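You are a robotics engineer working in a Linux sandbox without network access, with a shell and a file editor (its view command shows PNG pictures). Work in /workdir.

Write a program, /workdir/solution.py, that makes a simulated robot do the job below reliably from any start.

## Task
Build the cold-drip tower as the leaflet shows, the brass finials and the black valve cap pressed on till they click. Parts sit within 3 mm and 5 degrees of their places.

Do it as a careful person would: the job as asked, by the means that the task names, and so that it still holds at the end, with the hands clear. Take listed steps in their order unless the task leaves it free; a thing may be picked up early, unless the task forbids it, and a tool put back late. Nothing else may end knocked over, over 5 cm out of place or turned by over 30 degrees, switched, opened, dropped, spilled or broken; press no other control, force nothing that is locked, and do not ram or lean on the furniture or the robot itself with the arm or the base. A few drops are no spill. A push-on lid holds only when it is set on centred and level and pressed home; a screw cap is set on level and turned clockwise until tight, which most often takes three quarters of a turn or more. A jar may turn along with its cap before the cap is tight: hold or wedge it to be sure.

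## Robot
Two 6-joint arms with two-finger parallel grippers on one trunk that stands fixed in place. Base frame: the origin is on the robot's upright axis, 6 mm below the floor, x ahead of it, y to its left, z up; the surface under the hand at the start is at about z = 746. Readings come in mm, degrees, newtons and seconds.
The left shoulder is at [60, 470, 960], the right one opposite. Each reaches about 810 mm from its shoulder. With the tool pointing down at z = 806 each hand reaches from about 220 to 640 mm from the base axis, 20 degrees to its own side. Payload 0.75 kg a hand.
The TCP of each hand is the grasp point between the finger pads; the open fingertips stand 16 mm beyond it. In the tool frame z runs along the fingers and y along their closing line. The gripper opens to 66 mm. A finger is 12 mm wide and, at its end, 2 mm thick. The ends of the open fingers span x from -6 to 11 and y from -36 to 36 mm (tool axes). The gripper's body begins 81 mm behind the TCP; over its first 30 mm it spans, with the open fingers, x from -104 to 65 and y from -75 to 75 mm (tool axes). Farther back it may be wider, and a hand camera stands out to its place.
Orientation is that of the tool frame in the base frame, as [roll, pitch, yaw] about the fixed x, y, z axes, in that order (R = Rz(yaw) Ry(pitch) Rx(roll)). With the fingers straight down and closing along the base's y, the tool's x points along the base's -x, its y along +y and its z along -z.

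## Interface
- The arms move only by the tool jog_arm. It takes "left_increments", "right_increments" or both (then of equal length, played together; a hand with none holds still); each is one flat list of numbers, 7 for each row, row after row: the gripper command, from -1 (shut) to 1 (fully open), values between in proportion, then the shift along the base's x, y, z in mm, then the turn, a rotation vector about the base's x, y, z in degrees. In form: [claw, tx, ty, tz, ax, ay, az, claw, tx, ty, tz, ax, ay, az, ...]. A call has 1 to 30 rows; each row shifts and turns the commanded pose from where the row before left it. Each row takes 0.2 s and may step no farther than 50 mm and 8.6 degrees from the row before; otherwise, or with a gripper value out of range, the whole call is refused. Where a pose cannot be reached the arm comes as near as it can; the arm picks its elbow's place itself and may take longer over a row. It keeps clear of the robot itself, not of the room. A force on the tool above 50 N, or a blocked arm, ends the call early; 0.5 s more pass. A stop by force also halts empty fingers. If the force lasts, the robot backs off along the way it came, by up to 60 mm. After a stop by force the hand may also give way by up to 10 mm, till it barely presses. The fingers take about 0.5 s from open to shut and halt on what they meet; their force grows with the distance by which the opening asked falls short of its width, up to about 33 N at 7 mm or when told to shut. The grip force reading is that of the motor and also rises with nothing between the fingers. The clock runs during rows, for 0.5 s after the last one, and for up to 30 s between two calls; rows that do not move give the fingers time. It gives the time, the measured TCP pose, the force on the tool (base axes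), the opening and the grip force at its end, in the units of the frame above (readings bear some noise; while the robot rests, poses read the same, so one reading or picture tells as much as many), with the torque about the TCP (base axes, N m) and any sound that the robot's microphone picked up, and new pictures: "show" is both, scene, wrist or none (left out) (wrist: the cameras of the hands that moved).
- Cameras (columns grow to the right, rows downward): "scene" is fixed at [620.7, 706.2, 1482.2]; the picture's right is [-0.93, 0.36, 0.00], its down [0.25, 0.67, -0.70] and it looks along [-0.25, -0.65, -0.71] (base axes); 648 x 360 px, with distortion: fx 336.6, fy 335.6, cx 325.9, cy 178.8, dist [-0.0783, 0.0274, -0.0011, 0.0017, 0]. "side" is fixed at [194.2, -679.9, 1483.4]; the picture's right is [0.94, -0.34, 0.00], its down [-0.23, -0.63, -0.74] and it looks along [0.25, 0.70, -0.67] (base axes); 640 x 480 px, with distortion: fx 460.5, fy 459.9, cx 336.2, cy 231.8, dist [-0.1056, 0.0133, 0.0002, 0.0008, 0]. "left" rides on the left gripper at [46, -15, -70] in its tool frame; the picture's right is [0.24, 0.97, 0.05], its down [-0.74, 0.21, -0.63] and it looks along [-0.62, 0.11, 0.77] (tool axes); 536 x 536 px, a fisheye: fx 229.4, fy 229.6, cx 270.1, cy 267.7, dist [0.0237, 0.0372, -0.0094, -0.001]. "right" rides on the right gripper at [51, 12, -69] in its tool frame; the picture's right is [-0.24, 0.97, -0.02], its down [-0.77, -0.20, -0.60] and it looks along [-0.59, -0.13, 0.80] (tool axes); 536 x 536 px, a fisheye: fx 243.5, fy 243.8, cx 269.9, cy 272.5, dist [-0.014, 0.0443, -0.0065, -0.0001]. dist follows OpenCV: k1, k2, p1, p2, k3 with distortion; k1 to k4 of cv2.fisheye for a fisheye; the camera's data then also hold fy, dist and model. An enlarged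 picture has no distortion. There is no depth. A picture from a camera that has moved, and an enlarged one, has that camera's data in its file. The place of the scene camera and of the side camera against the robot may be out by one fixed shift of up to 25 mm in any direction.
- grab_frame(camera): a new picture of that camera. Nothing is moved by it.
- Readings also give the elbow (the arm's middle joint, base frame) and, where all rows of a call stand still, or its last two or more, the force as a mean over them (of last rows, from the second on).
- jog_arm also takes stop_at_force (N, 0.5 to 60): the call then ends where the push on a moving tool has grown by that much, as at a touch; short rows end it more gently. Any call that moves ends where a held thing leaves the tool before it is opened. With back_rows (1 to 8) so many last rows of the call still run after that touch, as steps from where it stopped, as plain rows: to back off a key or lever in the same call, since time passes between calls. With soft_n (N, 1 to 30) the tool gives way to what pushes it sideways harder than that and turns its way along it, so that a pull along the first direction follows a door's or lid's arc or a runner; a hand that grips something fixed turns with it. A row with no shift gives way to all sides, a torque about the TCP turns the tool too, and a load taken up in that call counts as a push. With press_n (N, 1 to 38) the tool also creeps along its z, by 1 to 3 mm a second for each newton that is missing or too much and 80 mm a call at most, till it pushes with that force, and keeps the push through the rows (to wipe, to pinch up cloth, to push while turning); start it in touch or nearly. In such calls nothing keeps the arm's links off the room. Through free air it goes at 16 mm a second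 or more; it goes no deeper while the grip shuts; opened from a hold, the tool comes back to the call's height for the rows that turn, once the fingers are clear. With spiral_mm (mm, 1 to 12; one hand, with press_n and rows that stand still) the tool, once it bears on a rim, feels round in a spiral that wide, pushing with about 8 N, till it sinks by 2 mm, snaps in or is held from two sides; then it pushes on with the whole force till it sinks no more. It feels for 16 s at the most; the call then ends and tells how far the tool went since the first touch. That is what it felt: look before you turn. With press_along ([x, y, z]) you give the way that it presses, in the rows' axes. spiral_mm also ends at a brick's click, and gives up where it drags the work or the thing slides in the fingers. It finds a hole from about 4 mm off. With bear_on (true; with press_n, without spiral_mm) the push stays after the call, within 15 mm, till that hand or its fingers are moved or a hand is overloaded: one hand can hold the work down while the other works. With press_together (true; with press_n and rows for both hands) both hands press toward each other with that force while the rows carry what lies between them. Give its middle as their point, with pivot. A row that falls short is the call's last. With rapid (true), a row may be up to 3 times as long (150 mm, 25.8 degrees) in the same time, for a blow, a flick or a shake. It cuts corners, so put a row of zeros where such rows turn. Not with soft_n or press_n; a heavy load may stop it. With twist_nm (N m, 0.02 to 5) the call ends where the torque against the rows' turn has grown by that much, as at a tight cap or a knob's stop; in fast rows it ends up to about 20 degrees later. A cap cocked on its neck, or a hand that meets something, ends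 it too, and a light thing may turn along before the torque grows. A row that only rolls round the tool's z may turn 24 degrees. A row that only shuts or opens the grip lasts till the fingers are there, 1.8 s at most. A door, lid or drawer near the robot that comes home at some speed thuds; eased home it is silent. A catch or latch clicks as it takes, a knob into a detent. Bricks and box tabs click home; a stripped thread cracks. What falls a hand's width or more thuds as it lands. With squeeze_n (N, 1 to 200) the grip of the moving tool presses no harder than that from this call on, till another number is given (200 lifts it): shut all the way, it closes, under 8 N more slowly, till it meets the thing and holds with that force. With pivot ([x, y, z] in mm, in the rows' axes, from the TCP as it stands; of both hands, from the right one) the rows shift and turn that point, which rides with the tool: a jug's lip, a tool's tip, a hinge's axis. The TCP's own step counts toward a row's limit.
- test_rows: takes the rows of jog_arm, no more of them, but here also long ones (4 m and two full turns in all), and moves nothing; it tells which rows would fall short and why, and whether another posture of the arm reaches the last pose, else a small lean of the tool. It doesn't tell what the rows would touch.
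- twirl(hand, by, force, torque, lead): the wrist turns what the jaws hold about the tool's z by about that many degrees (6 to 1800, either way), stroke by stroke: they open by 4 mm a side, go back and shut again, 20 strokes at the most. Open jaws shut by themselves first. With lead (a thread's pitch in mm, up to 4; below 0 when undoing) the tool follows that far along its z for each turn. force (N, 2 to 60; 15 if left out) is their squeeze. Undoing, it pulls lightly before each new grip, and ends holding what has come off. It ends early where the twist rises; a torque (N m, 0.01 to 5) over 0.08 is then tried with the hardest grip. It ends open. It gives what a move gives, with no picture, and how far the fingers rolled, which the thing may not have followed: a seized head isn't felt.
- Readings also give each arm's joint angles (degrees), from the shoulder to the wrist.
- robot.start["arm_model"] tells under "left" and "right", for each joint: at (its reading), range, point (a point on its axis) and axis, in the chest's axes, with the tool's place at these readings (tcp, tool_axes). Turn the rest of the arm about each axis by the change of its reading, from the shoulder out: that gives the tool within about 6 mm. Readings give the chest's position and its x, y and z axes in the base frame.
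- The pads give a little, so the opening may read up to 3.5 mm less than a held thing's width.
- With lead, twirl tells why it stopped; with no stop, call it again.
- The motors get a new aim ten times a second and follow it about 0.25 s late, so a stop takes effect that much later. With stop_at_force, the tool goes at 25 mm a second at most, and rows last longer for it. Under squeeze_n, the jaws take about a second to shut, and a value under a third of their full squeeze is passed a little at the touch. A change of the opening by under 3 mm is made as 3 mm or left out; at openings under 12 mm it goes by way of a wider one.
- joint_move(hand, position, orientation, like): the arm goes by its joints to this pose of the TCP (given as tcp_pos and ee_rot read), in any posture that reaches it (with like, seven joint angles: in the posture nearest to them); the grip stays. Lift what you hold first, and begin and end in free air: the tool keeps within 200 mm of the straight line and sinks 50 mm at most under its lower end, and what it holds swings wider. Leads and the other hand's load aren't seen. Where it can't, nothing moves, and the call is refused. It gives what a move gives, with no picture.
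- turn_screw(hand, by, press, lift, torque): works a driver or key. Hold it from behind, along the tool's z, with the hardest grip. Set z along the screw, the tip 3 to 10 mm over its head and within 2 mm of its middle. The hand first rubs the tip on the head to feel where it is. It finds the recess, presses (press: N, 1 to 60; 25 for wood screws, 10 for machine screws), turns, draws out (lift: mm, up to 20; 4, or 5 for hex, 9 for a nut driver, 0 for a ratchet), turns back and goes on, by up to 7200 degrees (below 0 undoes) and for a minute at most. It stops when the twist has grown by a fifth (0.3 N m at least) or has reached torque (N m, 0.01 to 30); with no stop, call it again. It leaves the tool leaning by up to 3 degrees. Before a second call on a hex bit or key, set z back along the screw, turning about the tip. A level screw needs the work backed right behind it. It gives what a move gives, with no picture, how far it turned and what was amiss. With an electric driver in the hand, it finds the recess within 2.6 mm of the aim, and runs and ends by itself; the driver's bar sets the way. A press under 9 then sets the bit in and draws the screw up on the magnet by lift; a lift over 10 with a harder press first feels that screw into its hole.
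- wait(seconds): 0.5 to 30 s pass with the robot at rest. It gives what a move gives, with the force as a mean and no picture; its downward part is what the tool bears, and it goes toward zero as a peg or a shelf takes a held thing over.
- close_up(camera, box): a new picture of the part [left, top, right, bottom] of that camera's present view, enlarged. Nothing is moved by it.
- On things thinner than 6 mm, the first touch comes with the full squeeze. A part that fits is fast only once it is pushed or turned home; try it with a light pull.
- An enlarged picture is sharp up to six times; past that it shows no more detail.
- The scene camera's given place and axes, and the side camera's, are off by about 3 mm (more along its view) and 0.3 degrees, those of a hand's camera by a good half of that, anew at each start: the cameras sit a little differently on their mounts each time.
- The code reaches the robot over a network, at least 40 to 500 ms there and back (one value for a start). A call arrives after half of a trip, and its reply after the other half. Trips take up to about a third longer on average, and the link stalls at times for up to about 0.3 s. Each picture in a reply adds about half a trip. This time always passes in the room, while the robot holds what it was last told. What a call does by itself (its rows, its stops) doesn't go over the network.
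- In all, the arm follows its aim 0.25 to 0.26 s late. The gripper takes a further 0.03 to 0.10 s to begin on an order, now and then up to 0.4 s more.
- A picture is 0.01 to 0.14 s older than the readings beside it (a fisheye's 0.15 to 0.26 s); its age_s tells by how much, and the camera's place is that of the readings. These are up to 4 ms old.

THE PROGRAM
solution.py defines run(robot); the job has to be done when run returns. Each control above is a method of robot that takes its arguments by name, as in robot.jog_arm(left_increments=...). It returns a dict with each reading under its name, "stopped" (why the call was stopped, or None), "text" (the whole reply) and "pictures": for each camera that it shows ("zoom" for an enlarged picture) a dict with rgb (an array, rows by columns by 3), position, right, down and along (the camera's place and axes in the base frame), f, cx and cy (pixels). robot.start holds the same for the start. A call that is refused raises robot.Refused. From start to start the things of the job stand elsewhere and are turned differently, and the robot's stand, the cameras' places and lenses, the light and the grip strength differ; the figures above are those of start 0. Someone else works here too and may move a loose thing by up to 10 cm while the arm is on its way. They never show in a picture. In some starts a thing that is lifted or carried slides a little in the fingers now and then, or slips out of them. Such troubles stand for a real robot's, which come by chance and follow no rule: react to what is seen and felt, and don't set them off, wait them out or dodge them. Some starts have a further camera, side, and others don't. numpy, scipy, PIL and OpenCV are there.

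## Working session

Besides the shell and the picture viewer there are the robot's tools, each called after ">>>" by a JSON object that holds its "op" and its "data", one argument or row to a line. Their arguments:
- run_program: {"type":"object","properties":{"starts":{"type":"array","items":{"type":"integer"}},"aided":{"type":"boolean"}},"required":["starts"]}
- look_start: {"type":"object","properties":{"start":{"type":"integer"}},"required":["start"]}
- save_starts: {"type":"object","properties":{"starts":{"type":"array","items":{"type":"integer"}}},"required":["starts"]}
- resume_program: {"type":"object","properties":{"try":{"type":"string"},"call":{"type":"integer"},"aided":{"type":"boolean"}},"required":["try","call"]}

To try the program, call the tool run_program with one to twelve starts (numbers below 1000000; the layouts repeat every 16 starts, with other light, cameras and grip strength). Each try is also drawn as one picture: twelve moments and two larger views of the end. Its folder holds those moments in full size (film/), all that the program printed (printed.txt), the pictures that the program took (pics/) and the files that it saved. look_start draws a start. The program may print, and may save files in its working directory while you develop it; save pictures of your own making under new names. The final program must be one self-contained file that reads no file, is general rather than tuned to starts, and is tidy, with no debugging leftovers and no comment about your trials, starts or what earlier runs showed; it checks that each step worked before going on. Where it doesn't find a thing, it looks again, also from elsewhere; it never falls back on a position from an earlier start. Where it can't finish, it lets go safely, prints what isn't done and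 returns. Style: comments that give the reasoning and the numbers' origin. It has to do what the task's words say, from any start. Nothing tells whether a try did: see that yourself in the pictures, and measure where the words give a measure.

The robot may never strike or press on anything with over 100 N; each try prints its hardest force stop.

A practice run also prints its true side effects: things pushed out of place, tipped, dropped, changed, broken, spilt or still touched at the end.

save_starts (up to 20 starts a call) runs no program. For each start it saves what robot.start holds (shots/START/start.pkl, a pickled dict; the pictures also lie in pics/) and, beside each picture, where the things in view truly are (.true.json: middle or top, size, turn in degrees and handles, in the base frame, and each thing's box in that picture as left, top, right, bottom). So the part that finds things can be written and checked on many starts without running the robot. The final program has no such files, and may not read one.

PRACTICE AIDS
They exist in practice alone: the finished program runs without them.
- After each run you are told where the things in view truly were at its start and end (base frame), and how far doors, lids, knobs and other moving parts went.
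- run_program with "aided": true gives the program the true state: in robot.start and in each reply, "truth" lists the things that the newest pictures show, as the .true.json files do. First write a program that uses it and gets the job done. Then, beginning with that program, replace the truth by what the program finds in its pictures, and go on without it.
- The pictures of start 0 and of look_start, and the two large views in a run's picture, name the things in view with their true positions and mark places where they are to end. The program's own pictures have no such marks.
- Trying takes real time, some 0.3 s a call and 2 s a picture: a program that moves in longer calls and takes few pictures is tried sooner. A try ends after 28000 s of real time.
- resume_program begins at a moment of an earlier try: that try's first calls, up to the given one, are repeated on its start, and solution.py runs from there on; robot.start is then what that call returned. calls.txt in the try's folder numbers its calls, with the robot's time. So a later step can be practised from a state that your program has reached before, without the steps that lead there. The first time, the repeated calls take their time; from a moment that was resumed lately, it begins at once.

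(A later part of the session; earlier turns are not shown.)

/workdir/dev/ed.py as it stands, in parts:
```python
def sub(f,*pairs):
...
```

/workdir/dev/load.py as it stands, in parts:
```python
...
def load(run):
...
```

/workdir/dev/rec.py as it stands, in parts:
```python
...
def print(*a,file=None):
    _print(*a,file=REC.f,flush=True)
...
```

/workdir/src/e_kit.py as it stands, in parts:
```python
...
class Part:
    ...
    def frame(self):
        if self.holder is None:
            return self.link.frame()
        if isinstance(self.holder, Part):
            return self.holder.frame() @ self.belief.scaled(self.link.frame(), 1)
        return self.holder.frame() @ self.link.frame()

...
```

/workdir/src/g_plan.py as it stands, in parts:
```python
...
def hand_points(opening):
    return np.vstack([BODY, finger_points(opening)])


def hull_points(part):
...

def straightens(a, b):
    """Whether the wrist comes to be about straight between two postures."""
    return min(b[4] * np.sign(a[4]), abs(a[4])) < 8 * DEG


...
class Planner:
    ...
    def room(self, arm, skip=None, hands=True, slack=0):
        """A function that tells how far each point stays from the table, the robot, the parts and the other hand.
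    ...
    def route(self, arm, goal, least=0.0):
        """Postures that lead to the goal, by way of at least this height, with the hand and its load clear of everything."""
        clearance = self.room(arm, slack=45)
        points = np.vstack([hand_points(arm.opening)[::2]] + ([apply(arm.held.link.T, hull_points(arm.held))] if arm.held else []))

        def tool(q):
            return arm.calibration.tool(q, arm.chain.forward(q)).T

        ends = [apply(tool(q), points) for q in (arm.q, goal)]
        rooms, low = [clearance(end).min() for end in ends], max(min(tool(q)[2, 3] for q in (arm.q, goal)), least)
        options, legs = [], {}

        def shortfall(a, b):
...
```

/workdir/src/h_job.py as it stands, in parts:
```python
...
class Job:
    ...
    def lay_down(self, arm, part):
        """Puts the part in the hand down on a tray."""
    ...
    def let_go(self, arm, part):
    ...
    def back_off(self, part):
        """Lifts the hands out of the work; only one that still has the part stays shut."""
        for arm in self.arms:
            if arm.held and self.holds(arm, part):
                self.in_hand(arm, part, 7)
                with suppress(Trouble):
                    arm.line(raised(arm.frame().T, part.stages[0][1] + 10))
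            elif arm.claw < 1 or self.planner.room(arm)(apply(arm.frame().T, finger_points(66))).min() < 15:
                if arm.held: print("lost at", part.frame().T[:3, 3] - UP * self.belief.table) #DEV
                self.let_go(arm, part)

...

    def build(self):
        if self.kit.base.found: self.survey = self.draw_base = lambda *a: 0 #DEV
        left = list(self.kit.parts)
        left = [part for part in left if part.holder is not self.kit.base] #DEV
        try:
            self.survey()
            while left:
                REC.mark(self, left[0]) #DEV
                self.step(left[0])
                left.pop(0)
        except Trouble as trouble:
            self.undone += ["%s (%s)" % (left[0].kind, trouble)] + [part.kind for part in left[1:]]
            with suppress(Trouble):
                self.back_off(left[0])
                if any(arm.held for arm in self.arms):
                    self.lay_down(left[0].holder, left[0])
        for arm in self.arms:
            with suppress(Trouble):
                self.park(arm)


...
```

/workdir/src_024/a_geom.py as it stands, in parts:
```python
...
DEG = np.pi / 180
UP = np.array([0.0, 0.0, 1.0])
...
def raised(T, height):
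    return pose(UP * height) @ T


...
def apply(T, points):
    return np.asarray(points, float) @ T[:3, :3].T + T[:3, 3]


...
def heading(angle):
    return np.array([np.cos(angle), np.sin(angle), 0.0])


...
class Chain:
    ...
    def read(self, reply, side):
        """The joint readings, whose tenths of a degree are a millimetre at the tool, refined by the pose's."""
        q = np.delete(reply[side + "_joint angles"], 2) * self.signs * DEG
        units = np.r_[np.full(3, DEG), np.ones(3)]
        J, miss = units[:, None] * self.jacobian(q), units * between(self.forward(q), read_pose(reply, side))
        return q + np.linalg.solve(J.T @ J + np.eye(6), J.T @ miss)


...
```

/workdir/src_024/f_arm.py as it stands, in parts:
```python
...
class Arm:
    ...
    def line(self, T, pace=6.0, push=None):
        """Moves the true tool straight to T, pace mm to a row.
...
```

```bash
cd /workdir && grep -h "TROUBLE" runs/02[0-4]_start*/trace.txt | sed -E 's/ [0-9]+$//; s/TROUBLE (dark |pale )?[a-z]+ //; s/row [0-9]+ \((left|right)/row (/' | cut -c1-80 | sort | uniq -c | sort -rn | head -20; grep -l "tower does not" runs/02[0-4]_start*/trace.txt; ls -d runs/02[0-4]_start* | wc -l; sed -n 1,125p src/e_kit.py
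```

```text
     26 dropped
     19 it is not where it was
     14 no hand can take it and put it in
     10 stopped in row ( hand): the held thing left the tool; the commanded pose is now 
     10 it found no way there; nothing moved
      9 it does not go in
      7 it is nowhere to be seen
      5 the fingers did not get it
      5 no free way
      3 it does not show at its place
      2 stopped (left hand): the held thing left the tool; the commanded pose is now the
      2 something is in the hand's way
      2 it may lie the other way up
      2 it has turned in the fingers
      1 the tower does not show
      1 it sits off its place
runs/021_start14/trace.txt
41
# ---------------------------------------------------------------- the kit on the table

class Part:
    """One part. Its link is its pose on its holder: the table (None), a hand, or the base."""

    def __init__(self, belief, kind, place=None, *stages):
        self.belief, self.kind, self.shape = belief, kind, SHAPES[kind]
        self.place, self.stages = place, stages
        self.guides, self.entry = stages[0] if stages else ((), 0)      # of the stage that it is at
        self.link = Link(belief, pose(), spread(0, 0))
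        self.holder, self.taken_from, self.found, self.identified = None, None, False, False

    def frame(self):
        if self.holder is None:
            return self.link.frame()
        if isinstance(self.holder, Part):
            return self.holder.frame() @ self.belief.scaled(self.link.frame(), 1)
        return self.holder.frame() @ self.link.frame()

    def inward(self):
        """From the robot's axes and millimetres to the part's own axes and units."""
        return np.diag([1 / self.belief.scale] * 3 + [1]) @ inv(self.frame().T)

    def middle(self):
        return apply(self.frame().T, UP * self.shape.height * self.belief.scale / 2)

    def doubt(self, mm, degrees):
        """A spread for this part; the turn of a round one about its own axis is of no concern."""
        return spread(mm, degrees) * [1, 1, 1, 1, 1, isinstance(self.shape, Plate)]

    def slid(self, mm, degrees, rest=0.5):
        """A spread for a shift and a turn on the level, whichever way up it lies; rest is for all else."""
        up = np.minimum(np.abs(self.frame().T[2, :3]), 1)
        return self.doubt(rest + mm * np.sqrt(1 - up ** 2), rest + degrees * up)

    def pass_to(self, holder, sigmas):
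        frame = self.frame() if holder is None else holder.frame().inverse() @ self.frame()
        self.link.become(self.belief.scaled(frame, -1) if isinstance(holder, Part) else frame, sigmas)
        self.holder = holder


class Kit:
    def __init__(self, belief, arms):
        self.belief, self.arms = belief, arms
        self.parts = [Part(belief, *step) for step in STEPS]
        self.trays = [Part(belief, "tray") for _ in range(2)]
        self.base = self.parts[0]

    def of(self, kind):
        return [part for part in self.parts if part.kind == kind]

    def known(self):
        return [part for part in self.parts + self.trays if part.found and (part.holder is not self.base or self.base.found)]

    def guides(self, part):
        return [self.parts[index] for index in part.guides]

    def target(self, part):
        """The part's pose in the tower, shifted as far as its guides stand off where it meets them."""
        mouth = part.place + UP * part.entry
        shifts = [apply(guide.link.T, mouth - guide.place) - mouth for guide in self.guides(part) if guide.holder]
        shift = np.mean(shifts, 0) * [1, 1, 0] if shifts else 0
        return self.base.frame().T @ pose((part.place + shift) * self.belief.scale)

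    def sits(self, part, proud):
        """Whether the part is at its place within the task's 3 mm and 5 degrees, but for standing so much proud."""
        T = inv(self.target(part)) @ part.frame().T
        yaw = wrap(np.arctan2(T[1, 0], T[0, 0]), 120 * DEG) * isinstance(part.shape, Plate)
        return np.hypot(*T[:2, 3]) < 3.5 and -4 < T[2, 3] < 2.5 + proud and min(T[2, 2], np.cos(yaw)) > np.cos(4.5 * DEG)

    def install(self, part):
        part.holder = self.base
        part.link.become(Frame(pose(part.place)), spread(0, 0))

    def headroom(self, part):
        """How far (mm) above its place the part is over everything that surrounds that place."""
        tops = [other.place[2] + other.shape.height for other in self.parts if other.holder is self.base
                and np.hypot(*(other.place - part.place)[:2]) < other.shape.radius + part.shape.radius]
        return max([top - part.place[2] for top in tops] + [part.stages[0][1]]) * self.belief.scale

    def seen_from(self, view, part):
        return self.belief.scaled(view.camera().inverse() @ part.frame(), -1)

    def match(self, view, part):
        """Looks for the part where it may be, leaving out what other parts and the other hand hide."""
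        camera, scale = view.camera().T, self.belief.scale
        others = [(other.shape, other.inward() @ camera) for other in self.known() if other is not part]
        hands = [(hand_solids(arm.opening), inv(arm.frame().T) @ camera) for arm in self.arms if arm is not view.arm]

        def visible(points):
            shown = view.shows(points * scale)
            points = points * scale - 1.5 * unit(points)
            for shape, X in others:
                shown &= ~shape.hides(apply(X, points), X[:3, 3], 0)
            for solids, X in hands:
                shown &= ~blocked(solids, apply(X, points), X[:3, 3], 1.5)
            return shown

        frame = self.seen_from(view, part)
        return Match(view, part.shape, frame.T, self.belief.covariance(frame), visible).search()

    def accept(self, part, match):
        frame = self.seen_from(match.view, part)
        self.belief.learn(frame.J, match.information, match.information @ between(frame.T, match.T) + match.pull)

    def spot(self, view, part):
        """Learns the part's pose from a picture, allowing that it was nudged; tells whether it shows."""
        least = FAINT.get(part.kind, 0.35)
        match, kept = self.match(view, part), self.belief.P.copy()
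        if match.share > 0.12 and match.quality < 1.4 * least:
            if part.holder in self.arms:
                part.link.loosen(part.doubt(4, 4))
            else:
                loose = part.holder or part
                loose.link.loosen(loose.slid(5, 4, 0))
            wider = self.match(view, part)
            if wider.quality > 1.2 * max(match.quality, least):
                match = wider
                match.wide = True #DEV
            else:
                self.belief.P = kept
        seen = match.share > 0.06 and match.quality > (least if match.share > 0.12 else 0.7)
        view.shown = getattr(view, "shown", []) + [(part, match, part.frame().T)] #DEV
        if seen:
            self.accept(part, match)
```

```bash
cd /workdir && cat dev/rec.py | sed -n 1,200p | grep -n "def mark" -A32 | cut -c1-220; sed -n 200,232p src/b_shapes.py | cut -c1-190
```

```text
33:    def mark(s,job,part):
34-        i=job.kit.parts.index(part); print('== step',i,'call',s.n); s.step=i; s.dump(job,i); s.job=job
35-        if i==0: s.rng=np.random.default_rng(int(abs(sum(s.start['left_tcp_pos']))*10)+SEED); s.first=s.rng.choice([1,1,5,5,9,12])
36-        s.drop=s.rng.uniform(60,330) if DROP and i and i>=s.first and s.rng.random()<DROP*(.5 if 'post' in part.kind or part.kind=='finial' else 1) else None
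37-        if i>=STOP or _time.time()-s.t0>4200: raise SystemExit
38-    def dump(s,job,i,**k):
39-        K=job.kit; ps=K.parts+K.trays
40-        _pickle.dump(dict(**k,n=s.n,done=s.n-s.ref,start=s._strip(s.start),x=job.belief.x,P=job.belief.P,parts=[(p.found,p.link.anchor,p.holder is K.base) for p in ps],arms=[{k:getattr(a,k) for k in _ARM} for a in job
41-    def resume(s,job):
42-        d=s.state
43-        if d:
44-            K=job.kit
45-            for a,v in zip(job.arms,d['arms']):
46-                a.__dict__.update(v)
47-                a.note(s._r.wait(seconds=0.5)); s.n+=1
48-            job.belief.x,job.belief.P=d['x'],d['P']
49-            for p,(f,a,h) in zip(K.parts+K.trays,d['parts']): p.found,p.link.anchor,p.holder=f,a,K.base if h else None
50-        return job
51-    def __getattr__(s,n):
52-        f=getattr(s._r,n)
53-        def g(**k):
54-            a=[a for a in s.job.arms if a.held and a.side+'_increments' in k] if s.drop else []
55-            if a:
56-                key=a[0].side+'_increments'; R=np.reshape(k[key],(-1,7)); d=np.cumsum(np.linalg.norm(R[:,1:4],axis=1))
57-                if d[-1]>s.drop and np.linalg.norm(R[:,1:4],axis=1).max()>7:
58-                    j=min(np.argmax(d>s.drop),24); R=np.vstack([R[:j+3],np.zeros((3,7))]); R[j:,0]=min(1,(a[0].opening+8)/33-1); s.drop=None
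59-                    g(**{key:R.ravel().tolist()}); r=g(**{key:[-1,0,0,0,0,0,0]*4}); a[0].note(r); print('DROPPED'); raise Trouble('dropped')
60-                s.drop=max(s.drop-d[-1],1)
61-            s.n+=1; t=0
62-            try: r=f(**k)
63-            except s.Refused as e: s.ref+=1; s.log.append((n,k,dict(pictures={},text=str(e)),0)); print('  refused',s.n,str(e)[:80]); raise
64-            s.log.append((n,k,s._strip(r),t)); return r
65-        return g
def mouth(radius, top):
    return [(radius, top, 1), (radius - 2.5, top, 1), (radius - 2.5, top - 9, 0)]


SHAPES = {
    "tray": Plate([(138, 133, 0), (-138, 133, 0), (-138, -133, 0), (138, -133, 0)], 12, TRAY),
    "base": Plate(CORNERS, 26, 24, middle=37.25),
    "shelf": Plate(CORNERS, 17, 10, middle=28.35, through=True),
    "dark post": Turned([solid(rod(5, 0, 138, 1.5)[:2] + [(5, 15.5, 0)] + rod(9.5, 15.5, 112.5) + [(5, 112.5, 0)]
                               + rod(5, 0, 138, head=1.5)[2:])], [(0, 9.5, 16, 112), (0, 5, 1.2, 136.8)]),
    "pale post": Turned([socketed(solid(rod(9.5, 0, 96) + [(5, 96, 0)] + rod(5, 0, 118.5, head=1.5)[2:]))],
                        [(0, 9.5, 0.5, 95.5), (0, 5, 90, 117.3)]),
    "stem": Turned([solid(rod(5, 0, 113.5, 3, 1.5))], [(0, 5, 2.6, 112.3)]),
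    "finial": Turned([socketed(knob(10.5, 0, 22.2, 3, 3.5))], [(0, 10.5, 0.5, 19.7)], [(10.5, 0, 22.2)]),
    "cap": Turned([socketed(knob(12.1, 0, 18, 4, 4.7))], [(0, 12.1, 0.5, 14.7)], [(12.1, 0, 18)]),
    "sieve": Turned([[(0, 0, 0), (23.5, 0, 0), (23.5, 1.3, 1), (2, 1.3, 0), (2, 41.8, 0)],
                     knob(6.4, 41.8, 56.5, 1.5, 1.5)], [(0, 23.5, 0, 1.3), (0, 2, 0, 43), (0, 6.4, 42.3, 55.5)]),
    "dish": Turned([[(0, 0, 0), (22.7, 0, 0), (23.9, 1.2, 0), (23.9, 6, 0), (29, 6, 0), (29, 18, 1), (26.9, 18, 1),
                     (26.9, 9, 0)]], [(0, 23.5, 0.5, 7), (0, 29, 6, 8), (26.9, 29, 6, 18)]),
    "lid": Turned([[(0, 0, 0), (22.4, 0, 0), (23.6, 1.2, 0), (23.6, 6, 0), (29, 6, 0), (29, 16.1, 0), (28, 17.1, 0),
                    (5.75, 17.1, 1), (5.75, 0, 0)]], [(5.75, 23.2, 0.5, 8), (5.75, 29, 6, 16.4)]),
    "carafe": Turned([], [], [(36.3, 0, 49), (30, 49, 57), (23.2, 49, 78)],
                     glass=[[(0, 0, 0), (34.8, 0, 0), (36.3, 1.5, 0), (36.3, 43.6, 0), (23.2, 61, 0)] + mouth(23.2, 78)]),
    "cylinder": Turned([collar(32.4, 16, 21)], [(27.5, 32.4, 16, 21)], [(27.5, 0, 70), (32.4, 16, 21)],
                       glass=[[(0, 0, 0), (27.5, 0, 0)] + mouth(27.5, 70)], bore=25),
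    "tank": Turned([collar(32.3, 11.3, 15), [(0, 3, 0), (9, 3, 0), (9, 28.7, 1), (5.6, 28.7, 1), (5.6, 20, 0)]],
                   [(27.5, 32.3, 11.3, 15), (5.6, 9, 3, 28.7)], [(27.2, 0, 85), (38, 16, 62), (33, 11, 68)],
                   glass=[[(0, 0, 0), (27.5, 0, 0), (27.5, 11, 0)],
                          [(32, 15, 0), (38, 23, 0), (38, 55.7, 0), (27.2, 68.5, 0)] + mouth(27.2, 85)]),
}

# How the parts look from above: where on them (radius, heights) the colour is read; that colour
# against the trays' wood, as logarithms of brightness, redness and yellowness; how strong their edges are.
```

```bash
cd /workdir && sed -n 66,100p dev/rec.py | cut -c1-250; cat > dev/t66.py <<'E'
# final xy offsets of axial parts / shelves from the base axis, averaged over the last truth reports
exec(open('/workdir/dev/rp.py').read())
import glob
for d in sorted(glob.glob('/workdir/runs/%s_start*'%sys.argv[1])):
    try: L=[e for e in load(d.split('/')[-1]) if e[0]!='note']
    except Exception: continue
    last={}
    for e in L:
        for t in e[2].get('truth',[]) or []: last[t['name'],round(t.get('middle',[0,0,0])[2]/60) if 'shelf' in t['name'] else 0]=t
    if len(sys.argv)>2: print(last['drip tower base',0]); print(last['water tank',0]); break
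    b=np.array(last['drip tower base',0]['middle'])
    print(d[-2:],' '.join('%s(%d,%d)'%(k[0].split()[-1][:4],*(np.array(t['middle'])-b)[:2]) for k,t in sorted(last.items(),key=lambda kv:kv[1].get('middle',[0,0,0])[2]) if 'middle' in t and 'post' not in k[0] and np.hypot(*(np.array(t['middle'])-b)[:2])<30))
E
python3 dev/t66.py 024 1;  python3 dev/t66.py 024
```

```text
def _score(tr,s):
    def axis(t): return np.array(t['centre'])-(16.5*s*heading((t['yaw']+90)*DEG) if t['name'][-5:] in(' base','shelf') else 0)
    b=[t for t in tr if t['name'].endswith('tower base')][0]; B=pose(axis(b)-12*s*UP,rot(UP*(b['yaw']+90)*DEG)); o=[]
    for t in tr:
        c=[axis(t)-apply(B,(st[1]+UP*SHAPES[st[0]].height/2)*s) for st in STEPS if t['name'].endswith(st[0])]
        if c: d=min(c,key=np.linalg.norm); o.append((np.linalg.norm(d),t['name'][-9:],np.hypot(*d[:2]),d[2]))
    return 'n%d '%len(o)+' '.join('%s %.1f/%.1f'%e[1:] for e in sorted(o)[::-1][:2])
_run=run; _print=print
def print(*a,file=None):
    _print(*a,file=REC.f,flush=True)
def run(robot):
    global REC
    REC=R=_Rec(robot); t=_time.time(); R.f=open('trace.txt','w')
    try: _run(R)
    except SystemExit: pass
    except Exception as e: print(_tb.format_exc()[-600:]); _print(repr(e)[:90])
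    finally:
        try: _print(_score(R.grab_frame(camera='scene')['truth'],R.job.belief.scale))
        except Exception as e: _print('noscore')
        _pickle.dump(R.log,open('log.pkl','wb')); _print('step',getattr(R,'step',0),'real %.0f'%(_time.time()-t)); R.f.close()
{'name': 'drip tower base', 'centre': [408.0, -14.0, 743.0], 'size': [158.0, 143.0, 23.0], 'yaw': -92.0, 'tilt': 0, 'foot_top_z': [731.0, 754.0]}
{'name': 'water tank', 'centre': [394.0, -14.0, 982.0], 'size': [72.0, 70.0, 81.0], 'yaw': -166.0, 'tilt': 0, 'foot_top_z': [942.0, 1022.0]}Traceback (most recent call last):
  File "/workdir/dev/t66.py", line 11, in <module>
    b=np.array(last['drip tower base',0]['middle'])
               ~~~~~~~~~~~~~~~~~~~~~~~~~^^^^^^^^^^
KeyError: 'middle'
```

```bash
cd /workdir && cat > dev/t66.py <<'E'
# t66.py RUN: final xy offsets (and tilt) of the axial parts and shelves from the base axis, by last truth
exec(open('/workdir/dev/rp.py').read())
import glob
for d in sorted(glob.glob('/workdir/runs/%s_start*'%sys.argv[1])):
    try: L=[e for e in load(d.split('/')[-1]) if e[0]!='note']
    except Exception: continue
    tr=L[-1][2].get('truth'); b=[t for t in tr if t['name'].endswith('tower base')][0]
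    s=pickle.load(open(d+'/state1.pkl','rb')); s=b['size'][0]/164.6
    ax=lambda t: np.array(t['centre'])-(16.25*s*heading((t['yaw']+90)*DEG) if t['name'][-5:] in(' base','shelf') else 0)
    o=ax(b)
    print(d[-2:],' '.join('%s(%.0f,%.0f)'%(t['name'].split()[-1][:3],*(ax(t)-o)[:2]) for t in sorted(tr,key=lambda t:t['centre'][2]) if 'post' not in t['name'] and np.hypot(*(ax(t)-o)[:2])<30),
      *['%s(%.1f,%.1f)'%(k,*np.mean([ax(t)-o for t in tr if t['name']==k+' post'],0)[:2]) for k in('dark','pale')], [t['tilt'] for t in tr if t['tilt']])
E
python3 dev/t66.py 024
```

```text
33 bas(0,0) car(1,0) she(0,0) sie(1,0) cyl(2,-1) dis(1,-2) she(1,-0) tan(2,-1) ste(2,-1) lid(2,-2) dark(0.6,-0.2) pale(0.3,-0.2) []
34 bas(0,0) car(-1,1) she(0,1) sie(1,-0) cyl(1,1) dis(1,1) she(1,0) tan(0,-0) ste(0,-0) lid(0,-1) dark(0.1,0.5) pale(0.5,0.2) []
38 bas(0,0) car(1,-0) dark(-32.0,99.2) pale(56.0,366.2) [90]
39 bas(0,0) car(-0,1) she(1,-0) sie(2,-0) cyl(2,1) dis(2,1) she(0,0) tan(1,-0) ste(1,1) lid(1,1) dark(0.8,0.5) pale(0.8,0.2) []
41 bas(0,0) car(-0,0) she(-0,0) sie(-1,0) cyl(-1,0) dis(-2,0) she(0,0) tan(-0,-1) ste(-0,-1) lid(-1,-1) dark(-0.2,0.3) pale(-0.2,0.3) []
42 bas(0,0) car(1,-0) she(1,-1) sie(1,-0) cyl(1,-1) dis(1,-1) she(0,-1) tan(-0,-0) ste(-0,-0) lid(-0,-0) dark(0.6,-0.5) pale(0.3,-0.5) []
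43 bas(0,0) car(-0,-1) she(1,-1) sie(-0,1) cyl(-0,0) dis(-0,0) she(1,-1) tan(-0,-1) ste(-0,-2) lid(-1,-2) dark(0.4,-0.5) pale(0.4,-0.9) []
44 bas(0,0) car(-0,0) she(-0,-1) sie(1,0) cyl(-0,0) dis(-0,0) she(-0,-1) tan(-0,0) ste(-0,0) lid(-0,-1) dark(-0.0,-0.4) pale(-0.0,-0.7) []
46 bas(0,0) car(1,-1) she(0,-1) sie(-1,1) cyl(-1,1) dis(-1,1) she(0,-2) tan(-0,-2) ste(-0,-3) lid(-0,-3) dark(0.2,-0.7) pale(0.2,-0.7) []
47 bas(0,0) car(2,-0) she(-0,-0) sie(1,-0) cyl(1,1) dis(-0,1) she(-0,-0) tan(1,1) ste(1,1) lid(2,1) dark(0.2,-0.3) pale(0.2,-0.6) []
```

```bash
cd /workdir && cat > /tmp/e3.py <<'E'
exec(open('/workdir/dev/ed.py').read())
sub('src/h_job.py',
'''            with suppress(Trouble):
                self.back_off(left[0])
                if any(arm.held for arm in self.arms):
                    self.lay_down(left[0].holder, left[0])
''','''            self.give_up(left[0])
''',
'''    def build(self):''','''    def give_up(self, part):
        """Frees the hands: a part still held is laid on a tray, or else lowered onto whatever is beneath it."""
        with suppress(Trouble):
            self.back_off(part)
        for arm in self.arms:
            with suppress(Trouble):
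                if arm.held:
                    self.lay_down(arm, part)
            with suppress(Trouble):
                if arm.held:
                    clearance, points = self.planner.room(arm), apply(arm.frame().T, laden_points(arm))
                    drop = next(drop for drop in range(0, 900, 3) if clearance(points - drop * UP).min() < 4)
                    arm.line(raised(arm.frame().T, -drop))
                    self.let_go(arm, part)

    def build(self):''')
sub('src/g_plan.py',
'''        clearance = self.room(arm, slack=45)
        points = np.vstack([hand_points(arm.opening)[::2]] + ([apply(arm.held.link.T, hull_points(arm.held))] if arm.held else []))
''','''        clearance, points = self.room(arm, slack=45), laden_points(arm)
''',
'''def straightens(a, b):''','''def laden_points(arm):
    """Points of the hand and of what it holds (tool axes)."""
    load = [apply(arm.held.link.T, hull_points(arm.held))] if arm.held else []
    return np.vstack([hand_points(arm.opening)[::2]] + load)


def straightens(a, b):''')
E
python3 /tmp/e3.py && python3 dev/build.py
```

```text
(no output)
```

>>> {"op": "run_program", "data": {
  "starts": [36,37,38,42,57,49,51,56,61],
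  "aided": true
}}

```text
start 36: the program ran to its end; ended at 1708 s after 892 calls; force stops 0; side effects: none; picture: runs/027_start36/film.png
truly, at the start (base frame, mm): drip tower base middle [591.0, -47.0, 755.0], turned -106.0 degrees; dark post middle [681.0, 353.0, 817.0], turned 53.0 degrees; pale post middle [600.0, 359.0, 819.0], turned -22.0 degrees; dark post middle [678.0, 296.0, 817.0], turned -66.0 degrees; pale post middle [592.0, 310.0, 819.0], turned -46.0 degrees; dark post middle [675.0, 239.0, 817.0], turned 58.0 degrees; pale post middle [606.0, 255.0, 819.0], turned 66.0 degrees; tower shelf middle [457.0, 292.0, 776.0], turned -154.0 degrees; tower shelf middle [399.0, -352.0, 776.0], turned 22.0 degrees; drip carafe middle [589.0, -204.0, 799.0], turned 143.0 degrees; grounds cylinder middle [469.0, -210.0, 795.0], turned 94.0 degrees; drip sieve middle [671.0, 132.0, 788.0], turned -81.0 degrees; shower dish middle [373.0, -173.0, 768.0], turned -165.0 degrees; water tank middle [591.0, -313.0, 803.0], turned 45.0 degrees; valve stem middle [600.0, 197.0, 805.0], turned -133.0 degrees; tank lid middle [598.0, -413.0, 767.0], turned 115.0 degrees
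truly, at the end (base frame, mm): drip tower base middle [453.0, -22.0, 755.0], turned -115.0 degrees; dark post middle [432.0, 53.0, 821.0], turned 34.0 degrees; pale post middle [500.0, -43.0, 936.0], turned -81.0 degrees; dark post middle [500.0, -43.0, 821.0], turned -129.0 degrees; pale post middle [382.0, -55.0, 936.0], turned -88.0 degrees; dark post middle [382.0, -55.0, 821.0], turned 10.0 degrees; pale post middle [431.0, 53.0, 936.0], turned 10.0 degrees; tower shelf middle [424.0, -24.0, 870.0], turned 126.0 degrees; tower shelf middle [424.0, -25.0, 979.0], turned 126.0 degrees; drip carafe middle [438.0, -14.0, 803.0], turned 166.0 degrees; grounds cylinder middle [438.0, -15.0, 895.0], turned 111.0 degrees; drip sieve middle [439.0, -15.0, 893.0], turned -124.0 degrees; shower dish middle [438.0, -15.0, 934.0], turned -168.0 degrees; water tank middle [438.0, -14.0, 1016.0], turned 79.0 degrees; valve stem middle [438.0, -14.0, 1034.0], turned -128.0 degrees; tank lid middle [438.0, -14.0, 1062.0], turned 138.0 degrees
[]
n16 tank lid 0.9/-1.7 ater tank 0.9/-1.7
step 19 real 3196

start 37: the program ran to its end; ended at 1979 s after 851 calls; force stops 0; side effects: none; picture: runs/027_start37/film.png
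truly, at the start (base frame, mm): drip tower base middle [467.0, -9.0, 762.0], turned -71.0 degrees; dark post middle [533.0, 367.0, 823.0], turned -117.0 degrees; pale post middle [467.0, 338.0, 825.0], turned -44.0 degrees; dark post middle [544.0, 313.0, 823.0], turned 16.0 degrees; pale post middle [477.0, 286.0, 825.0], turned -99.0 degrees; dark post middle [556.0, 258.0, 823.0], turned 9.0 degrees; pale post middle [479.0, 250.0, 825.0], turned 142.0 degrees; tower shelf middle [378.0, 278.0, 781.0], turned -166.0 degrees; tower shelf middle [383.0, -340.0, 783.0], turned -90.0 degrees; drip carafe middle [564.0, -179.0, 805.0], turned -131.0 degrees; grounds cylinder middle [469.0, -183.0, 801.0], turned -97.0 degrees; drip sieve middle [566.0, 167.0, 795.0], turned 16.0 degrees; shower dish middle [358.0, -165.0, 775.0], turned 127.0 degrees; water tank middle [535.0, -293.0, 809.0], turned -7.0 degrees; valve stem middle [496.0, 199.0, 812.0], turned -156.0 degrees; tank lid middle [553.0, -499.0, 758.0], turned -51.0 degrees
truly, at the end (base frame, mm): drip tower base middle [412.0, -5.0, 762.0], turned -69.0 degrees; dark post middle [345.0, 32.0, 827.0], turned -163.0 degrees; pale post middle [459.0, 13.0, 940.0], turned -84.0 degrees; dark post middle [386.0, -76.0, 827.0], turned -47.0 degrees; pale post middle [345.0, 32.0, 940.0], turned -122.0 degrees; dark post middle [459.0, 13.0, 827.0], turned -26.0 degrees; pale post middle [386.0, -76.0, 940.0], turned 111.0 degrees; tower shelf middle [394.0, -27.0, 875.0], turned 171.0 degrees; tower shelf middle [412.0, -4.0, 982.0], turned -69.0 degrees; drip carafe middle [397.0, -11.0, 809.0], turned -107.0 degrees; grounds cylinder middle [397.0, -9.0, 900.0], turned -75.0 degrees; drip sieve middle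 [397.0, -9.0, 897.0], turned 22.0 degrees; shower dish middle [397.0, -9.0, 938.0], turned 137.0 degrees; water tank middle [397.0, -11.0, 1018.0], turned 27.0 degrees; valve stem middle [397.0, -11.0, 1036.0], turned 180.0 degrees; tank lid middle [396.0, -11.0, 1064.0], turned 34.0 degrees
[]
n16 ower dish 2.1/-1.1  cylinder 2.1/-0.4
step 19 real 3925

start 38: the program ran to its end; ended at 1809 s after 784 calls; force stops 0; side effects: none; picture: runs/027_start38/film.png
truly, at the start (base frame, mm): drip tower base middle [494.0, -70.0, 751.0], turned -116.0 degrees; dark post middle [701.0, 340.0, 814.0], turned 19.0 degrees; pale post middle [618.0, 354.0, 816.0], turned -115.0 degrees; dark post middle [687.0, 284.0, 814.0], turned -89.0 degrees; pale post middle [616.0, 286.0, 816.0], turned -175.0 degrees; dark post middle [674.0, 228.0, 814.0], turned -118.0 degrees; pale post middle [597.0, 258.0, 816.0], turned 36.0 degrees; tower shelf middle [486.0, 312.0, 773.0], turned -98.0 degrees; tower shelf middle [326.0, -379.0, 773.0], turned 138.0 degrees; drip carafe middle [522.0, -272.0, 796.0], turned 46.0 degrees; grounds cylinder middle [432.0, -246.0, 792.0], turned -170.0 degrees; drip sieve middle [619.0, 134.0, 785.0], turned -116.0 degrees; shower dish middle [356.0, -162.0, 764.0], turned 118.0 degrees; water tank middle [517.0, -376.0, 799.0], turned -6.0 degrees; valve stem middle [591.0, 199.0, 802.0], turned 160.0 degrees; tank lid middle [432.0, -489.0, 764.0], turned 14.0 degrees
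truly, at the end (base frame, mm): drip tower base middle [440.0, 4.0, 751.0], turned -106.0 degrees; dark post middle [407.0, 76.0, 818.0], turned 12.0 degrees; pale post middle [407.0, 76.0, 935.0], turned -152.0 degrees; dark post middle [490.0, -11.0, 818.0], turned -119.0 degrees; pale post middle [490.0, -11.0, 935.0], turned 92.0 degrees; dark post middle [373.0, -40.0, 818.0], turned 176.0 degrees; pale post middle [373.0, -39.0, 935.0], turned -2.0 degrees; tower shelf middle [440.0, 3.0, 868.0], turned -106.0 degrees; tower shelf middle [440.0, 4.0, 978.0], turned -106.0 degrees; drip carafe middle [422.0, 9.0, 800.0], turned 75.0 degrees; grounds cylinder middle [423.0, 8.0, 893.0], turned -149.0 degrees; drip sieve middle [423.0, 9.0, 891.0], turned -156.0 degrees; shower dish middle [424.0, 8.0, 933.0], turned 106.0 degrees; water tank middle [424.0, 9.0, 1016.0], turned 15.0 degrees; valve stem middle [424.0, 8.0, 1034.0], turned 114.0 degrees; tank lid middle [425.0, 9.0, 1063.0], turned 129.0 degrees
[]
n16 tank lid 1.6/-0.7 dark post 1.2/1.1
step 19 real 3322

start 42: the program ran to its end; ended at 1629 s after 832 calls; force stops 0; side effects: none; picture: runs/027_start42/film.png
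truly, at the start (base frame, mm): drip tower base middle [515.0, -5.0, 748.0], turned -77.0 degrees; dark post middle [678.0, 383.0, 812.0], turned -59.0 degrees; pale post middle [603.0, 412.0, 815.0], turned 88.0 degrees; dark post middle [675.0, 324.0, 812.0], turned -14.0 degrees; pale post middle [615.0, 299.0, 815.0], turned 153.0 degrees; dark post middle [672.0, 265.0, 812.0], turned 20.0 degrees; pale post middle [586.0, 255.0, 815.0], turned 112.0 degrees; tower shelf middle [488.0, 327.0, 771.0], turned -49.0 degrees; tower shelf middle [448.0, -348.0, 771.0], turned -82.0 degrees; drip carafe middle [615.0, -293.0, 794.0], turned -108.0 degrees; grounds cylinder middle [489.0, -161.0, 790.0], turned -119.0 degrees; drip sieve middle [666.0, 174.0, 783.0], turned 112.0 degrees; shower dish middle [568.0, -398.0, 762.0], turned 30.0 degrees; water tank middle [597.0, -154.0, 798.0], turned 60.0 degrees; valve stem middle [594.0, 221.0, 801.0], turned -130.0 degrees; tank lid middle [391.0, -175.0, 761.0], turned -171.0 degrees
truly, at the end (base frame, mm): drip tower base middle [457.0, 22.0, 748.0], turned -78.0 degrees; dark post middle [509.0, 33.0, 817.0], turned -116.0 degrees; pale post middle [509.0, 33.0, 936.0], turned 40.0 degrees; dark post middle [418.0, -49.0, 817.0], turned -68.0 degrees; pale post middle [393.0, 70.0, 936.0], turned 120.0 degrees; dark post middle [392.0, 71.0, 817.0], turned -3.0 degrees; pale post middle [418.0, -49.0, 936.0], turned 88.0 degrees; tower shelf middle [457.0, 22.0, 868.0], turned -78.0 degrees; tower shelf middle [457.0, 21.0, 981.0], turned -78.0 degrees; drip carafe middle [439.0, 18.0, 798.0], turned -74.0 degrees; grounds cylinder middle [440.0, 19.0, 894.0], turned -103.0 degrees; drip sieve middle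 [440.0, 18.0, 891.0], turned 61.0 degrees; shower dish middle [440.0, 19.0, 934.0], turned 74.0 degrees; water tank middle [439.0, 18.0, 1019.0], turned 81.0 degrees; valve stem middle [440.0, 18.0, 1037.0], turned -175.0 degrees; tank lid middle [440.0, 18.0, 1067.0], turned -159.0 degrees
[]
n16 dark post 0.7/1.7 dark post 0.3/1.7
step 19 real 3124

start 57: the program ran to its end; ended at 1816 s after 977 calls; force stops 0; side effects: none; picture: runs/027_start57/film.png
truly, at the start (base frame, mm): drip tower base middle [563.0, 156.0, 749.0], turned -59.0 degrees; dark post middle [587.0, 539.0, 807.0], turned -23.0 degrees; pale post middle [525.0, 545.0, 810.0], turned 112.0 degrees; dark post middle [594.0, 486.0, 807.0], turned -49.0 degrees; pale post middle [557.0, 472.0, 810.0], turned -175.0 degrees; dark post middle [602.0, 432.0, 807.0], turned 93.0 degrees; pale post middle [562.0, 406.0, 810.0], turned 55.0 degrees; tower shelf middle [414.0, 434.0, 769.0], turned -168.0 degrees; tower shelf middle [506.0, -209.0, 769.0], turned -65.0 degrees; drip carafe middle [684.0, -168.0, 791.0], turned 106.0 degrees; grounds cylinder middle [557.0, -80.0, 787.0], turned 55.0 degrees; drip sieve middle [606.0, 355.0, 781.0], turned -82.0 degrees; shower dish middle [658.0, -289.0, 761.0], turned -105.0 degrees; water tank middle [640.0, -71.0, 794.0], turned -20.0 degrees; valve stem middle [540.0, 379.0, 797.0], turned 145.0 degrees; tank lid middle [469.0, -96.0, 761.0], turned 84.0 degrees
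truly, at the end (base frame, mm): drip tower base middle [489.0, 74.0, 749.0], turned -61.0 degrees; dark post middle [532.0, 97.0, 812.0], turned -68.0 degrees; pale post middle [421.0, 100.0, 920.0], turned 56.0 degrees; dark post middle [420.0, 100.0, 812.0], turned -95.0 degrees; pale post middle [533.0, 97.0, 920.0], turned 46.0 degrees; dark post middle [474.0, 2.0, 812.0], turned 29.0 degrees; pale post middle [474.0, 2.0, 920.0], turned 31.0 degrees; tower shelf middle [476.0, 51.0, 858.0], turned 179.0 degrees; tower shelf middle [490.0, 74.0, 961.0], turned -61.0 degrees; drip carafe middle [476.0, 66.0, 795.0], turned 130.0 degrees; grounds cylinder middle [475.0, 67.0, 882.0], turned 79.0 degrees; drip sieve middle [475.0, 68.0, 879.0], turned 178.0 degrees; shower dish middle [474.0, 67.0, 919.0], turned -50.0 degrees; water tank middle [477.0, 66.0, 996.0], turned 7.0 degrees; valve stem middle [477.0, 65.0, 1013.0], turned 142.0 degrees; tank lid middle [477.0, 66.0, 1040.0], turned 92.0 degrees
[]
n16 ater tank 2.1/-1.7 tank lid 2.1/-1.3
step 19 real 3815

start 49: the program ran to its end; ended at 1788 s after 820 calls; force stops 0; side effects: none; picture: runs/027_start49/film.png
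truly, at the start (base frame, mm): drip tower base middle [443.0, -43.0, 743.0], turned -90.0 degrees; dark post middle [606.0, 317.0, 799.0], turned 31.0 degrees; pale post middle [534.0, 323.0, 802.0], turned 133.0 degrees; dark post middle [603.0, 265.0, 799.0], turned -165.0 degrees; pale post middle [519.0, 260.0, 802.0], turned 168.0 degrees; dark post middle [599.0, 212.0, 799.0], turned -124.0 degrees; pale post middle [527.0, 208.0, 802.0], turned 27.0 degrees; tower shelf middle [438.0, 257.0, 761.0], turned -7.0 degrees; tower shelf middle [336.0, -388.0, 762.0], turned 81.0 degrees; drip carafe middle [501.0, -243.0, 783.0], turned -133.0 degrees; grounds cylinder middle [403.0, -237.0, 780.0], turned -154.0 degrees; drip sieve middle [596.0, 100.0, 773.0], turned 144.0 degrees; shower dish middle [338.0, -212.0, 755.0], turned -26.0 degrees; water tank middle [473.0, -390.0, 787.0], turned 150.0 degrees; valve stem middle [530.0, 174.0, 789.0], turned 46.0 degrees; tank lid middle [512.0, -499.0, 744.0], turned -179.0 degrees
truly, at the end (base frame, mm): drip tower base middle [395.0, -4.0, 743.0], turned -90.0 degrees; dark post middle [348.0, -59.0, 804.0], turned -20.0 degrees; pale post middle [443.0, -5.0, 909.0], turned 99.0 degrees; dark post middle [443.0, -5.0, 804.0], turned 163.0 degrees; pale post middle [350.0, 50.0, 909.0], turned 137.0 degrees; dark post middle [349.0, 50.0, 804.0], turned -155.0 degrees; pale post middle [349.0, -59.0, 909.0], turned 3.0 degrees; tower shelf middle [396.0, -4.0, 849.0], turned -91.0 degrees; tower shelf middle [373.0, -18.0, 948.0], turned 150.0 degrees; drip carafe middle [379.0, -3.0, 787.0], turned -103.0 degrees; grounds cylinder middle [381.0, -4.0, 871.0], turned -123.0 degrees; drip sieve middle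 [381.0, -4.0, 869.0], turned 103.0 degrees; shower dish middle [381.0, -3.0, 907.0], turned -3.0 degrees; water tank middle [381.0, -5.0, 982.0], turned -165.0 degrees; valve stem middle [381.0, -5.0, 998.0], turned 32.0 degrees; tank lid middle [381.0, -4.0, 1025.0], turned -20.0 degrees
[]
n16 dark post 1.6/1.6 ater tank 1.9/-1.2
step 19 real 3729

start 51: the program ran to its end; ended at 1605 s after 800 calls; force stops 0; side effects: none; picture: runs/027_start51/film.png
truly, at the start (base frame, mm): drip tower base middle [365.0, -56.0, 752.0], turned -100.0 degrees; dark post middle [621.0, 298.0, 813.0], turned 172.0 degrees; pale post middle [562.0, 332.0, 816.0], turned -86.0 degrees; dark post middle [608.0, 244.0, 813.0], turned -153.0 degrees; pale post middle [537.0, 279.0, 816.0], turned 42.0 degrees; dark post middle [595.0, 190.0, 813.0], turned 137.0 degrees; pale post middle [526.0, 224.0, 816.0], turned 73.0 degrees; tower shelf middle [439.0, 265.0, 774.0], turned -152.0 degrees; tower shelf middle [253.0, -342.0, 774.0], turned -99.0 degrees; drip carafe middle [423.0, -349.0, 796.0], turned 52.0 degrees; grounds cylinder middle [328.0, -205.0, 792.0], turned 45.0 degrees; drip sieve middle [531.0, 101.0, 785.0], turned 128.0 degrees; shower dish middle [255.0, -203.0, 766.0], turned 176.0 degrees; water tank middle [462.0, -239.0, 799.0], turned 80.0 degrees; valve stem middle [515.0, 163.0, 802.0], turned -41.0 degrees; tank lid middle [437.0, -443.0, 765.0], turned 85.0 degrees
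truly, at the end (base frame, mm): drip tower base middle [350.0, -20.0, 752.0], turned -97.0 degrees; dark post middle [401.0, -26.0, 818.0], turned 135.0 degrees; pale post middle [309.0, 43.0, 930.0], turned -128.0 degrees; dark post middle [308.0, 43.0, 818.0], turned 168.0 degrees; pale post middle [401.0, -26.0, 930.0], turned 7.0 degrees; dark post middle [294.0, -71.0, 818.0], turned 103.0 degrees; pale post middle [294.0, -72.0, 930.0], turned 34.0 degrees; tower shelf middle [325.0, -31.0, 866.0], turned 143.0 degrees; tower shelf middle [351.0, -20.0, 972.0], turned -97.0 degrees; drip carafe middle [334.0, -18.0, 800.0], turned 92.0 degrees; grounds cylinder middle [334.0, -17.0, 890.0], turned 60.0 degrees; drip sieve middle [334.0, -16.0, 887.0], turned 89.0 degrees; shower dish middle [334.0, -16.0, 928.0], turned -176.0 degrees; water tank middle [334.0, -17.0, 1008.0], turned 110.0 degrees; valve stem middle [334.0, -17.0, 1025.0], turned -87.0 degrees; tank lid middle [334.0, -17.0, 1053.0], turned 169.0 degrees
[]
n16 dark post 1.5/2.5 dark post 0.5/2.5
step 19 real 3165

start 56: the program ran to its end; ended at 1459 s after 754 calls; force stops 0; side effects: none; picture: runs/027_start56/film.png
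truly, at the start (base frame, mm): drip tower base middle [477.0, 97.0, 743.0], turned -79.0 degrees; dark post middle [519.0, 470.0, 801.0], turned -25.0 degrees; pale post middle [445.0, 482.0, 804.0], turned 95.0 degrees; dark post middle [517.0, 416.0, 801.0], turned -138.0 degrees; pale post middle [450.0, 433.0, 804.0], turned 87.0 degrees; dark post middle [516.0, 362.0, 801.0], turned -32.0 degrees; pale post middle [471.0, 339.0, 804.0], turned -17.0 degrees; tower shelf middle [352.0, 397.0, 763.0], turned -88.0 degrees; tower shelf middle [354.0, -227.0, 763.0], turned -92.0 degrees; drip carafe middle [507.0, -74.0, 785.0], turned 147.0 degrees; grounds cylinder middle [424.0, -100.0, 781.0], turned 16.0 degrees; drip sieve middle [499.0, 243.0, 774.0], turned -65.0 degrees; shower dish middle [342.0, -97.0, 755.0], turned 99.0 degrees; water tank middle [527.0, -189.0, 788.0], turned -133.0 degrees; valve stem middle [446.0, 320.0, 791.0], turned 76.0 degrees; tank lid middle [403.0, -368.0, 739.0], turned -100.0 degrees
truly, at the end (base frame, mm): drip tower base middle [353.0, 73.0, 743.0], turned -74.0 degrees; dark post middle [322.0, 6.0, 806.0], turned -88.0 degrees; pale post middle [400.0, 86.0, 914.0], turned 65.0 degrees; dark post middle [291.0, 114.0, 806.0], turned 173.0 degrees; pale post middle [291.0, 114.0, 914.0], turned 36.0 degrees; dark post middle [400.0, 86.0, 806.0], turned -67.0 degrees; pale post middle [322.0, 6.0, 914.0], turned -81.0 degrees; tower shelf middle [354.0, 73.0, 852.0], turned -74.0 degrees; tower shelf middle [353.0, 72.0, 955.0], turned -74.0 degrees; drip carafe middle [338.0, 69.0, 789.0], turned 169.0 degrees; grounds cylinder middle [338.0, 69.0, 876.0], turned 33.0 degrees; drip sieve middle [339.0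, 69.0, 873.0], turned -91.0 degrees; shower dish middle [338.0, 69.0, 913.0], turned 110.0 degrees; water tank middle [338.0, 68.0, 990.0], turned -102.0 degrees; valve stem middle [338.0, 68.0, 1007.0], turned 43.0 degrees; tank lid middle [338.0, 69.0, 1034.0], turned -53.0 degrees
[]
n16 dark post 0.7/1.5 ater tank 0.7/-1.5
step 19 real 2994

start 61: the program ran to its end; ended at 1674 s after 921 calls; force stops 0; side effects: none; picture: runs/027_start61/film.png
truly, at the start (base frame, mm): drip tower base middle [433.0, 9.0, 746.0], turned -78.0 degrees; dark post middle [613.0, 381.0, 801.0], turned 11.0 degrees; pale post middle [568.0, 374.0, 804.0], turned 179.0 degrees; dark post middle [608.0, 330.0, 801.0], turned -156.0 degrees; pale post middle [540.0, 350.0, 804.0], turned 172.0 degrees; dark post middle [602.0, 280.0, 801.0], turned 9.0 degrees; pale post middle [548.0, 309.0, 804.0], turned 150.0 degrees; tower shelf middle [457.0, 322.0, 765.0], turned -115.0 degrees; tower shelf middle [272.0, -289.0, 765.0], turned -104.0 degrees; drip carafe middle [424.0, -273.0, 785.0], turned -133.0 degrees; grounds cylinder middle [358.0, -197.0, 782.0], turned 170.0 degrees; drip sieve middle [602.0, 173.0, 776.0], turned -49.0 degrees; shower dish middle [280.0, -149.0, 758.0], turned 18.0 degrees; water tank middle [450.0, -191.0, 789.0], turned -118.0 degrees; valve stem middle [533.0, 245.0, 791.0], turned 132.0 degrees; tank lid middle [377.0, -444.0, 742.0], turned 106.0 degrees
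truly, at the end (base frame, mm): drip tower base middle [406.0, 21.0, 746.0], turned -75.0 degrees; dark post middle [349.0, 61.0, 805.0], turned -26.0 degrees; pale post middle [376.0, -42.0, 908.0], turned 151.0 degrees; dark post middle [376.0, -42.0, 805.0], turned 159.0 degrees; pale post middle [451.0, 32.0, 908.0], turned 138.0 degrees; dark post middle [451.0, 32.0, 805.0], turned -30.0 degrees; pale post middle [349.0, 61.0, 908.0], turned 114.0 degrees; tower shelf middle [388.0, 3.0, 849.0], turned 165.0 degrees; tower shelf middle [388.0, 2.0, 946.0], turned 164.0 degrees; drip carafe middle [391.0, 17.0, 789.0], turned -106.0 degrees; grounds cylinder middle [392.0, 18.0, 872.0], turned -177.0 degrees; drip sieve middle [392.0, 19.0, 869.0], turned -83.0 degrees; shower dish middle [393.0, 18.0, 907.0], turned 36.0 degrees; water tank middle [392.0, 16.0, 979.0], turned -98.0 degrees; valve stem middle [392.0, 16.0, 996.0], turned 83.0 degrees; tank lid middle [393.0, 15.0, 1021.0], turned 158.0 degrees
[]
n16 tank lid 2.7/-0.8 ater tank 1.3/-1.7
step 19 real 3455
```

```bash
cd /workdir && rm -rf src_027 && cp -r src src_027; for s in 36 37 38 42 57 49 51 56 61; do echo "== $s towed $(grep -c towed runs/027_start$s/trace.txt) stuck: $(grep '^stuck' runs/027_start$s/trace.txt | sed 's/stuck //; s/ \[.*//' | uniq -c | tr -s ' \n' ' ') barred $(grep -c barred runs/027_start$s/trace.txt) refused $(grep -c refused runs/027_start$s/trace.txt) short $(grep 'route shortfall' runs/027_start$s/trace.txt | awk '$3>0.4{printf "%s ",$3}')"; grep -E "TROUBLE|missing \['" runs/027_start$s/trace.txt | sed 's/; the comm.*measured one//' | cut -c1-110; done; grep towed runs/027_start38/trace.txt | tr -s ' '; grep towed runs/027_start36/trace.txt | tr -s ' '
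```

```text
== 36 towed 15 stuck:  1 dark post  barred 1 refused 4 short 0.47 
TROUBLE finial the tower does not show 534
TROUBLE finial it may lie the other way up 663
TROUBLE cap it may lie the other way up 833
== 37 towed 7 stuck:  1 dark post  barred 1 refused 4 short 1.19 
TROUBLE cylinder it is not where it was 275
== 38 towed 12 stuck:  barred 1 refused 2 short 0.56 
== 42 towed 9 stuck:  barred 1 refused 2 short 0.42 0.45 
TROUBLE cap it may lie the other way up 740
== 57 towed 15 stuck:  2 pale post 1 shelf  barred 1 refused 1 short 
TROUBLE cylinder stopped in row 11 (right hand): the held thing left the tool 265
TROUBLE sieve it is not where it was 316
TROUBLE pale post it is not where it was 405
TROUBLE pale post the tower does not show 451
TROUBLE cap it may lie the other way up 905
== 49 towed 8 stuck:  barred 1 refused 2 short 0.62 
TROUBLE dish it is not where it was 315
TROUBLE lid it is not where it was 717
== 51 towed 11 stuck:  barred 1 refused 0 short 0.79 
== 56 towed 10 stuck:  barred 0 refused 0 short 
== 61 towed 5 stuck:  1 dark post 3 shelf 1 finial  barred 3 refused 6 short 0.45 1.32 
TROUBLE cap it may lie the other way up 852
 towed [ 8.8 -8.1 -0.2] 3.6 -2.3 [-2.3 -5.6 3.6]
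 towed [ 4.7 -5.3 -0.3] 5.7 0.4 [-1.1 -9.1 13.3]
 towed [-1.3 3.6 2.1] 4.7 -1.8 [ 0.9 -7.4 3.2]
 towed [ 9.2 -8.2 0. ] 8.4 -1.5 [ 0.7 -8.7 6.1]
 towed [ 5.8 -5.6 -0.1] 10.8 -1.6 [ 2.9 -10.6 4.3]
 towed [ 5.5 -4.6 -0.1] 13.0 -2.0 [ 3.2 -12.2 3.4]
 towed [ 2.1 -0.3 0. ] 13.5 -2.2 [ 5.8 -12.2 4.4]
 towed [ 1. -0.4 -0. ] 13.8 -1.9 [ 3.8 -12.5 5.9]
 towed [-0.6 0.8 0.2] 13.5 -2.0 [ 4.2 -13.1 5.4]
 towed [-1.3 0.8 0.1] 13.1 -1.9 [ 4.2 -12.7 5.3]
 towed [-2.4 2.1 0.1] 12.1 -2.0 [ 3.3 -12.7 5. ]
 towed [ 1.5 -1.3 0.2] 12.7 -2.1 [ 4.5 -10.9 5.3]
 towed [ 6.2 -5.1 -0.2] 2.4 -3.6 [ 8.3 4.3 -0.9]
 towed [ 0.9 0.2 -0.1] 2.6 -5.8 [ 6.9 2.9 -2.7]
 towed [12.1 -6.6 -0.3] 6.7 -6.0 [12.7 6.1 -1.4]
 towed [ 3.9 -3.1 -0. ] 8.2 -6.0 [10.2 2.4 -1.1]
 towed [ 5.8 -3.1 -0.3] 10.2 -6.0 [12. 1.8 -0.3]
 towed [ 1.3 -1.7 0. ] 10.8 -6.0 [13.2 0.9 1. ]
 towed [ 4.9 -2.9 -0.2] 12.5 -6.0 [13. -1.3 1.3]
 towed [ 2.6 -1.4 -0. ] 13.4 -6.0 [13.1 -1.1 0. ]
 towed [ 0.6 -0.4 0.1] 13.6 -6.0 [12.5 -2.5 1.7]
 towed [ 2. -1. 0.2] 14.3 -6.0 [13.6 -0.7 0.9]
 towed [-0.1 -0.8 0.4] 14.4 -6.0 [14.3 -2.1 1.8]
 towed [-0.8 -0.6 0.7] 14.3 -6.0 [13.5 -1.5 1.7]
 towed [ 2.9 -1.7 1. ] 15.3 -6.0 [14.5 -1.4 1.9]
 towed [-1.5 0.3 1.3] 14.9 -6.0 [12.2 -3.1 1.6]
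 towed [ 2. -0.7 2. ] 15.5 -6.0 [13.6 -0.9 2.1]
```

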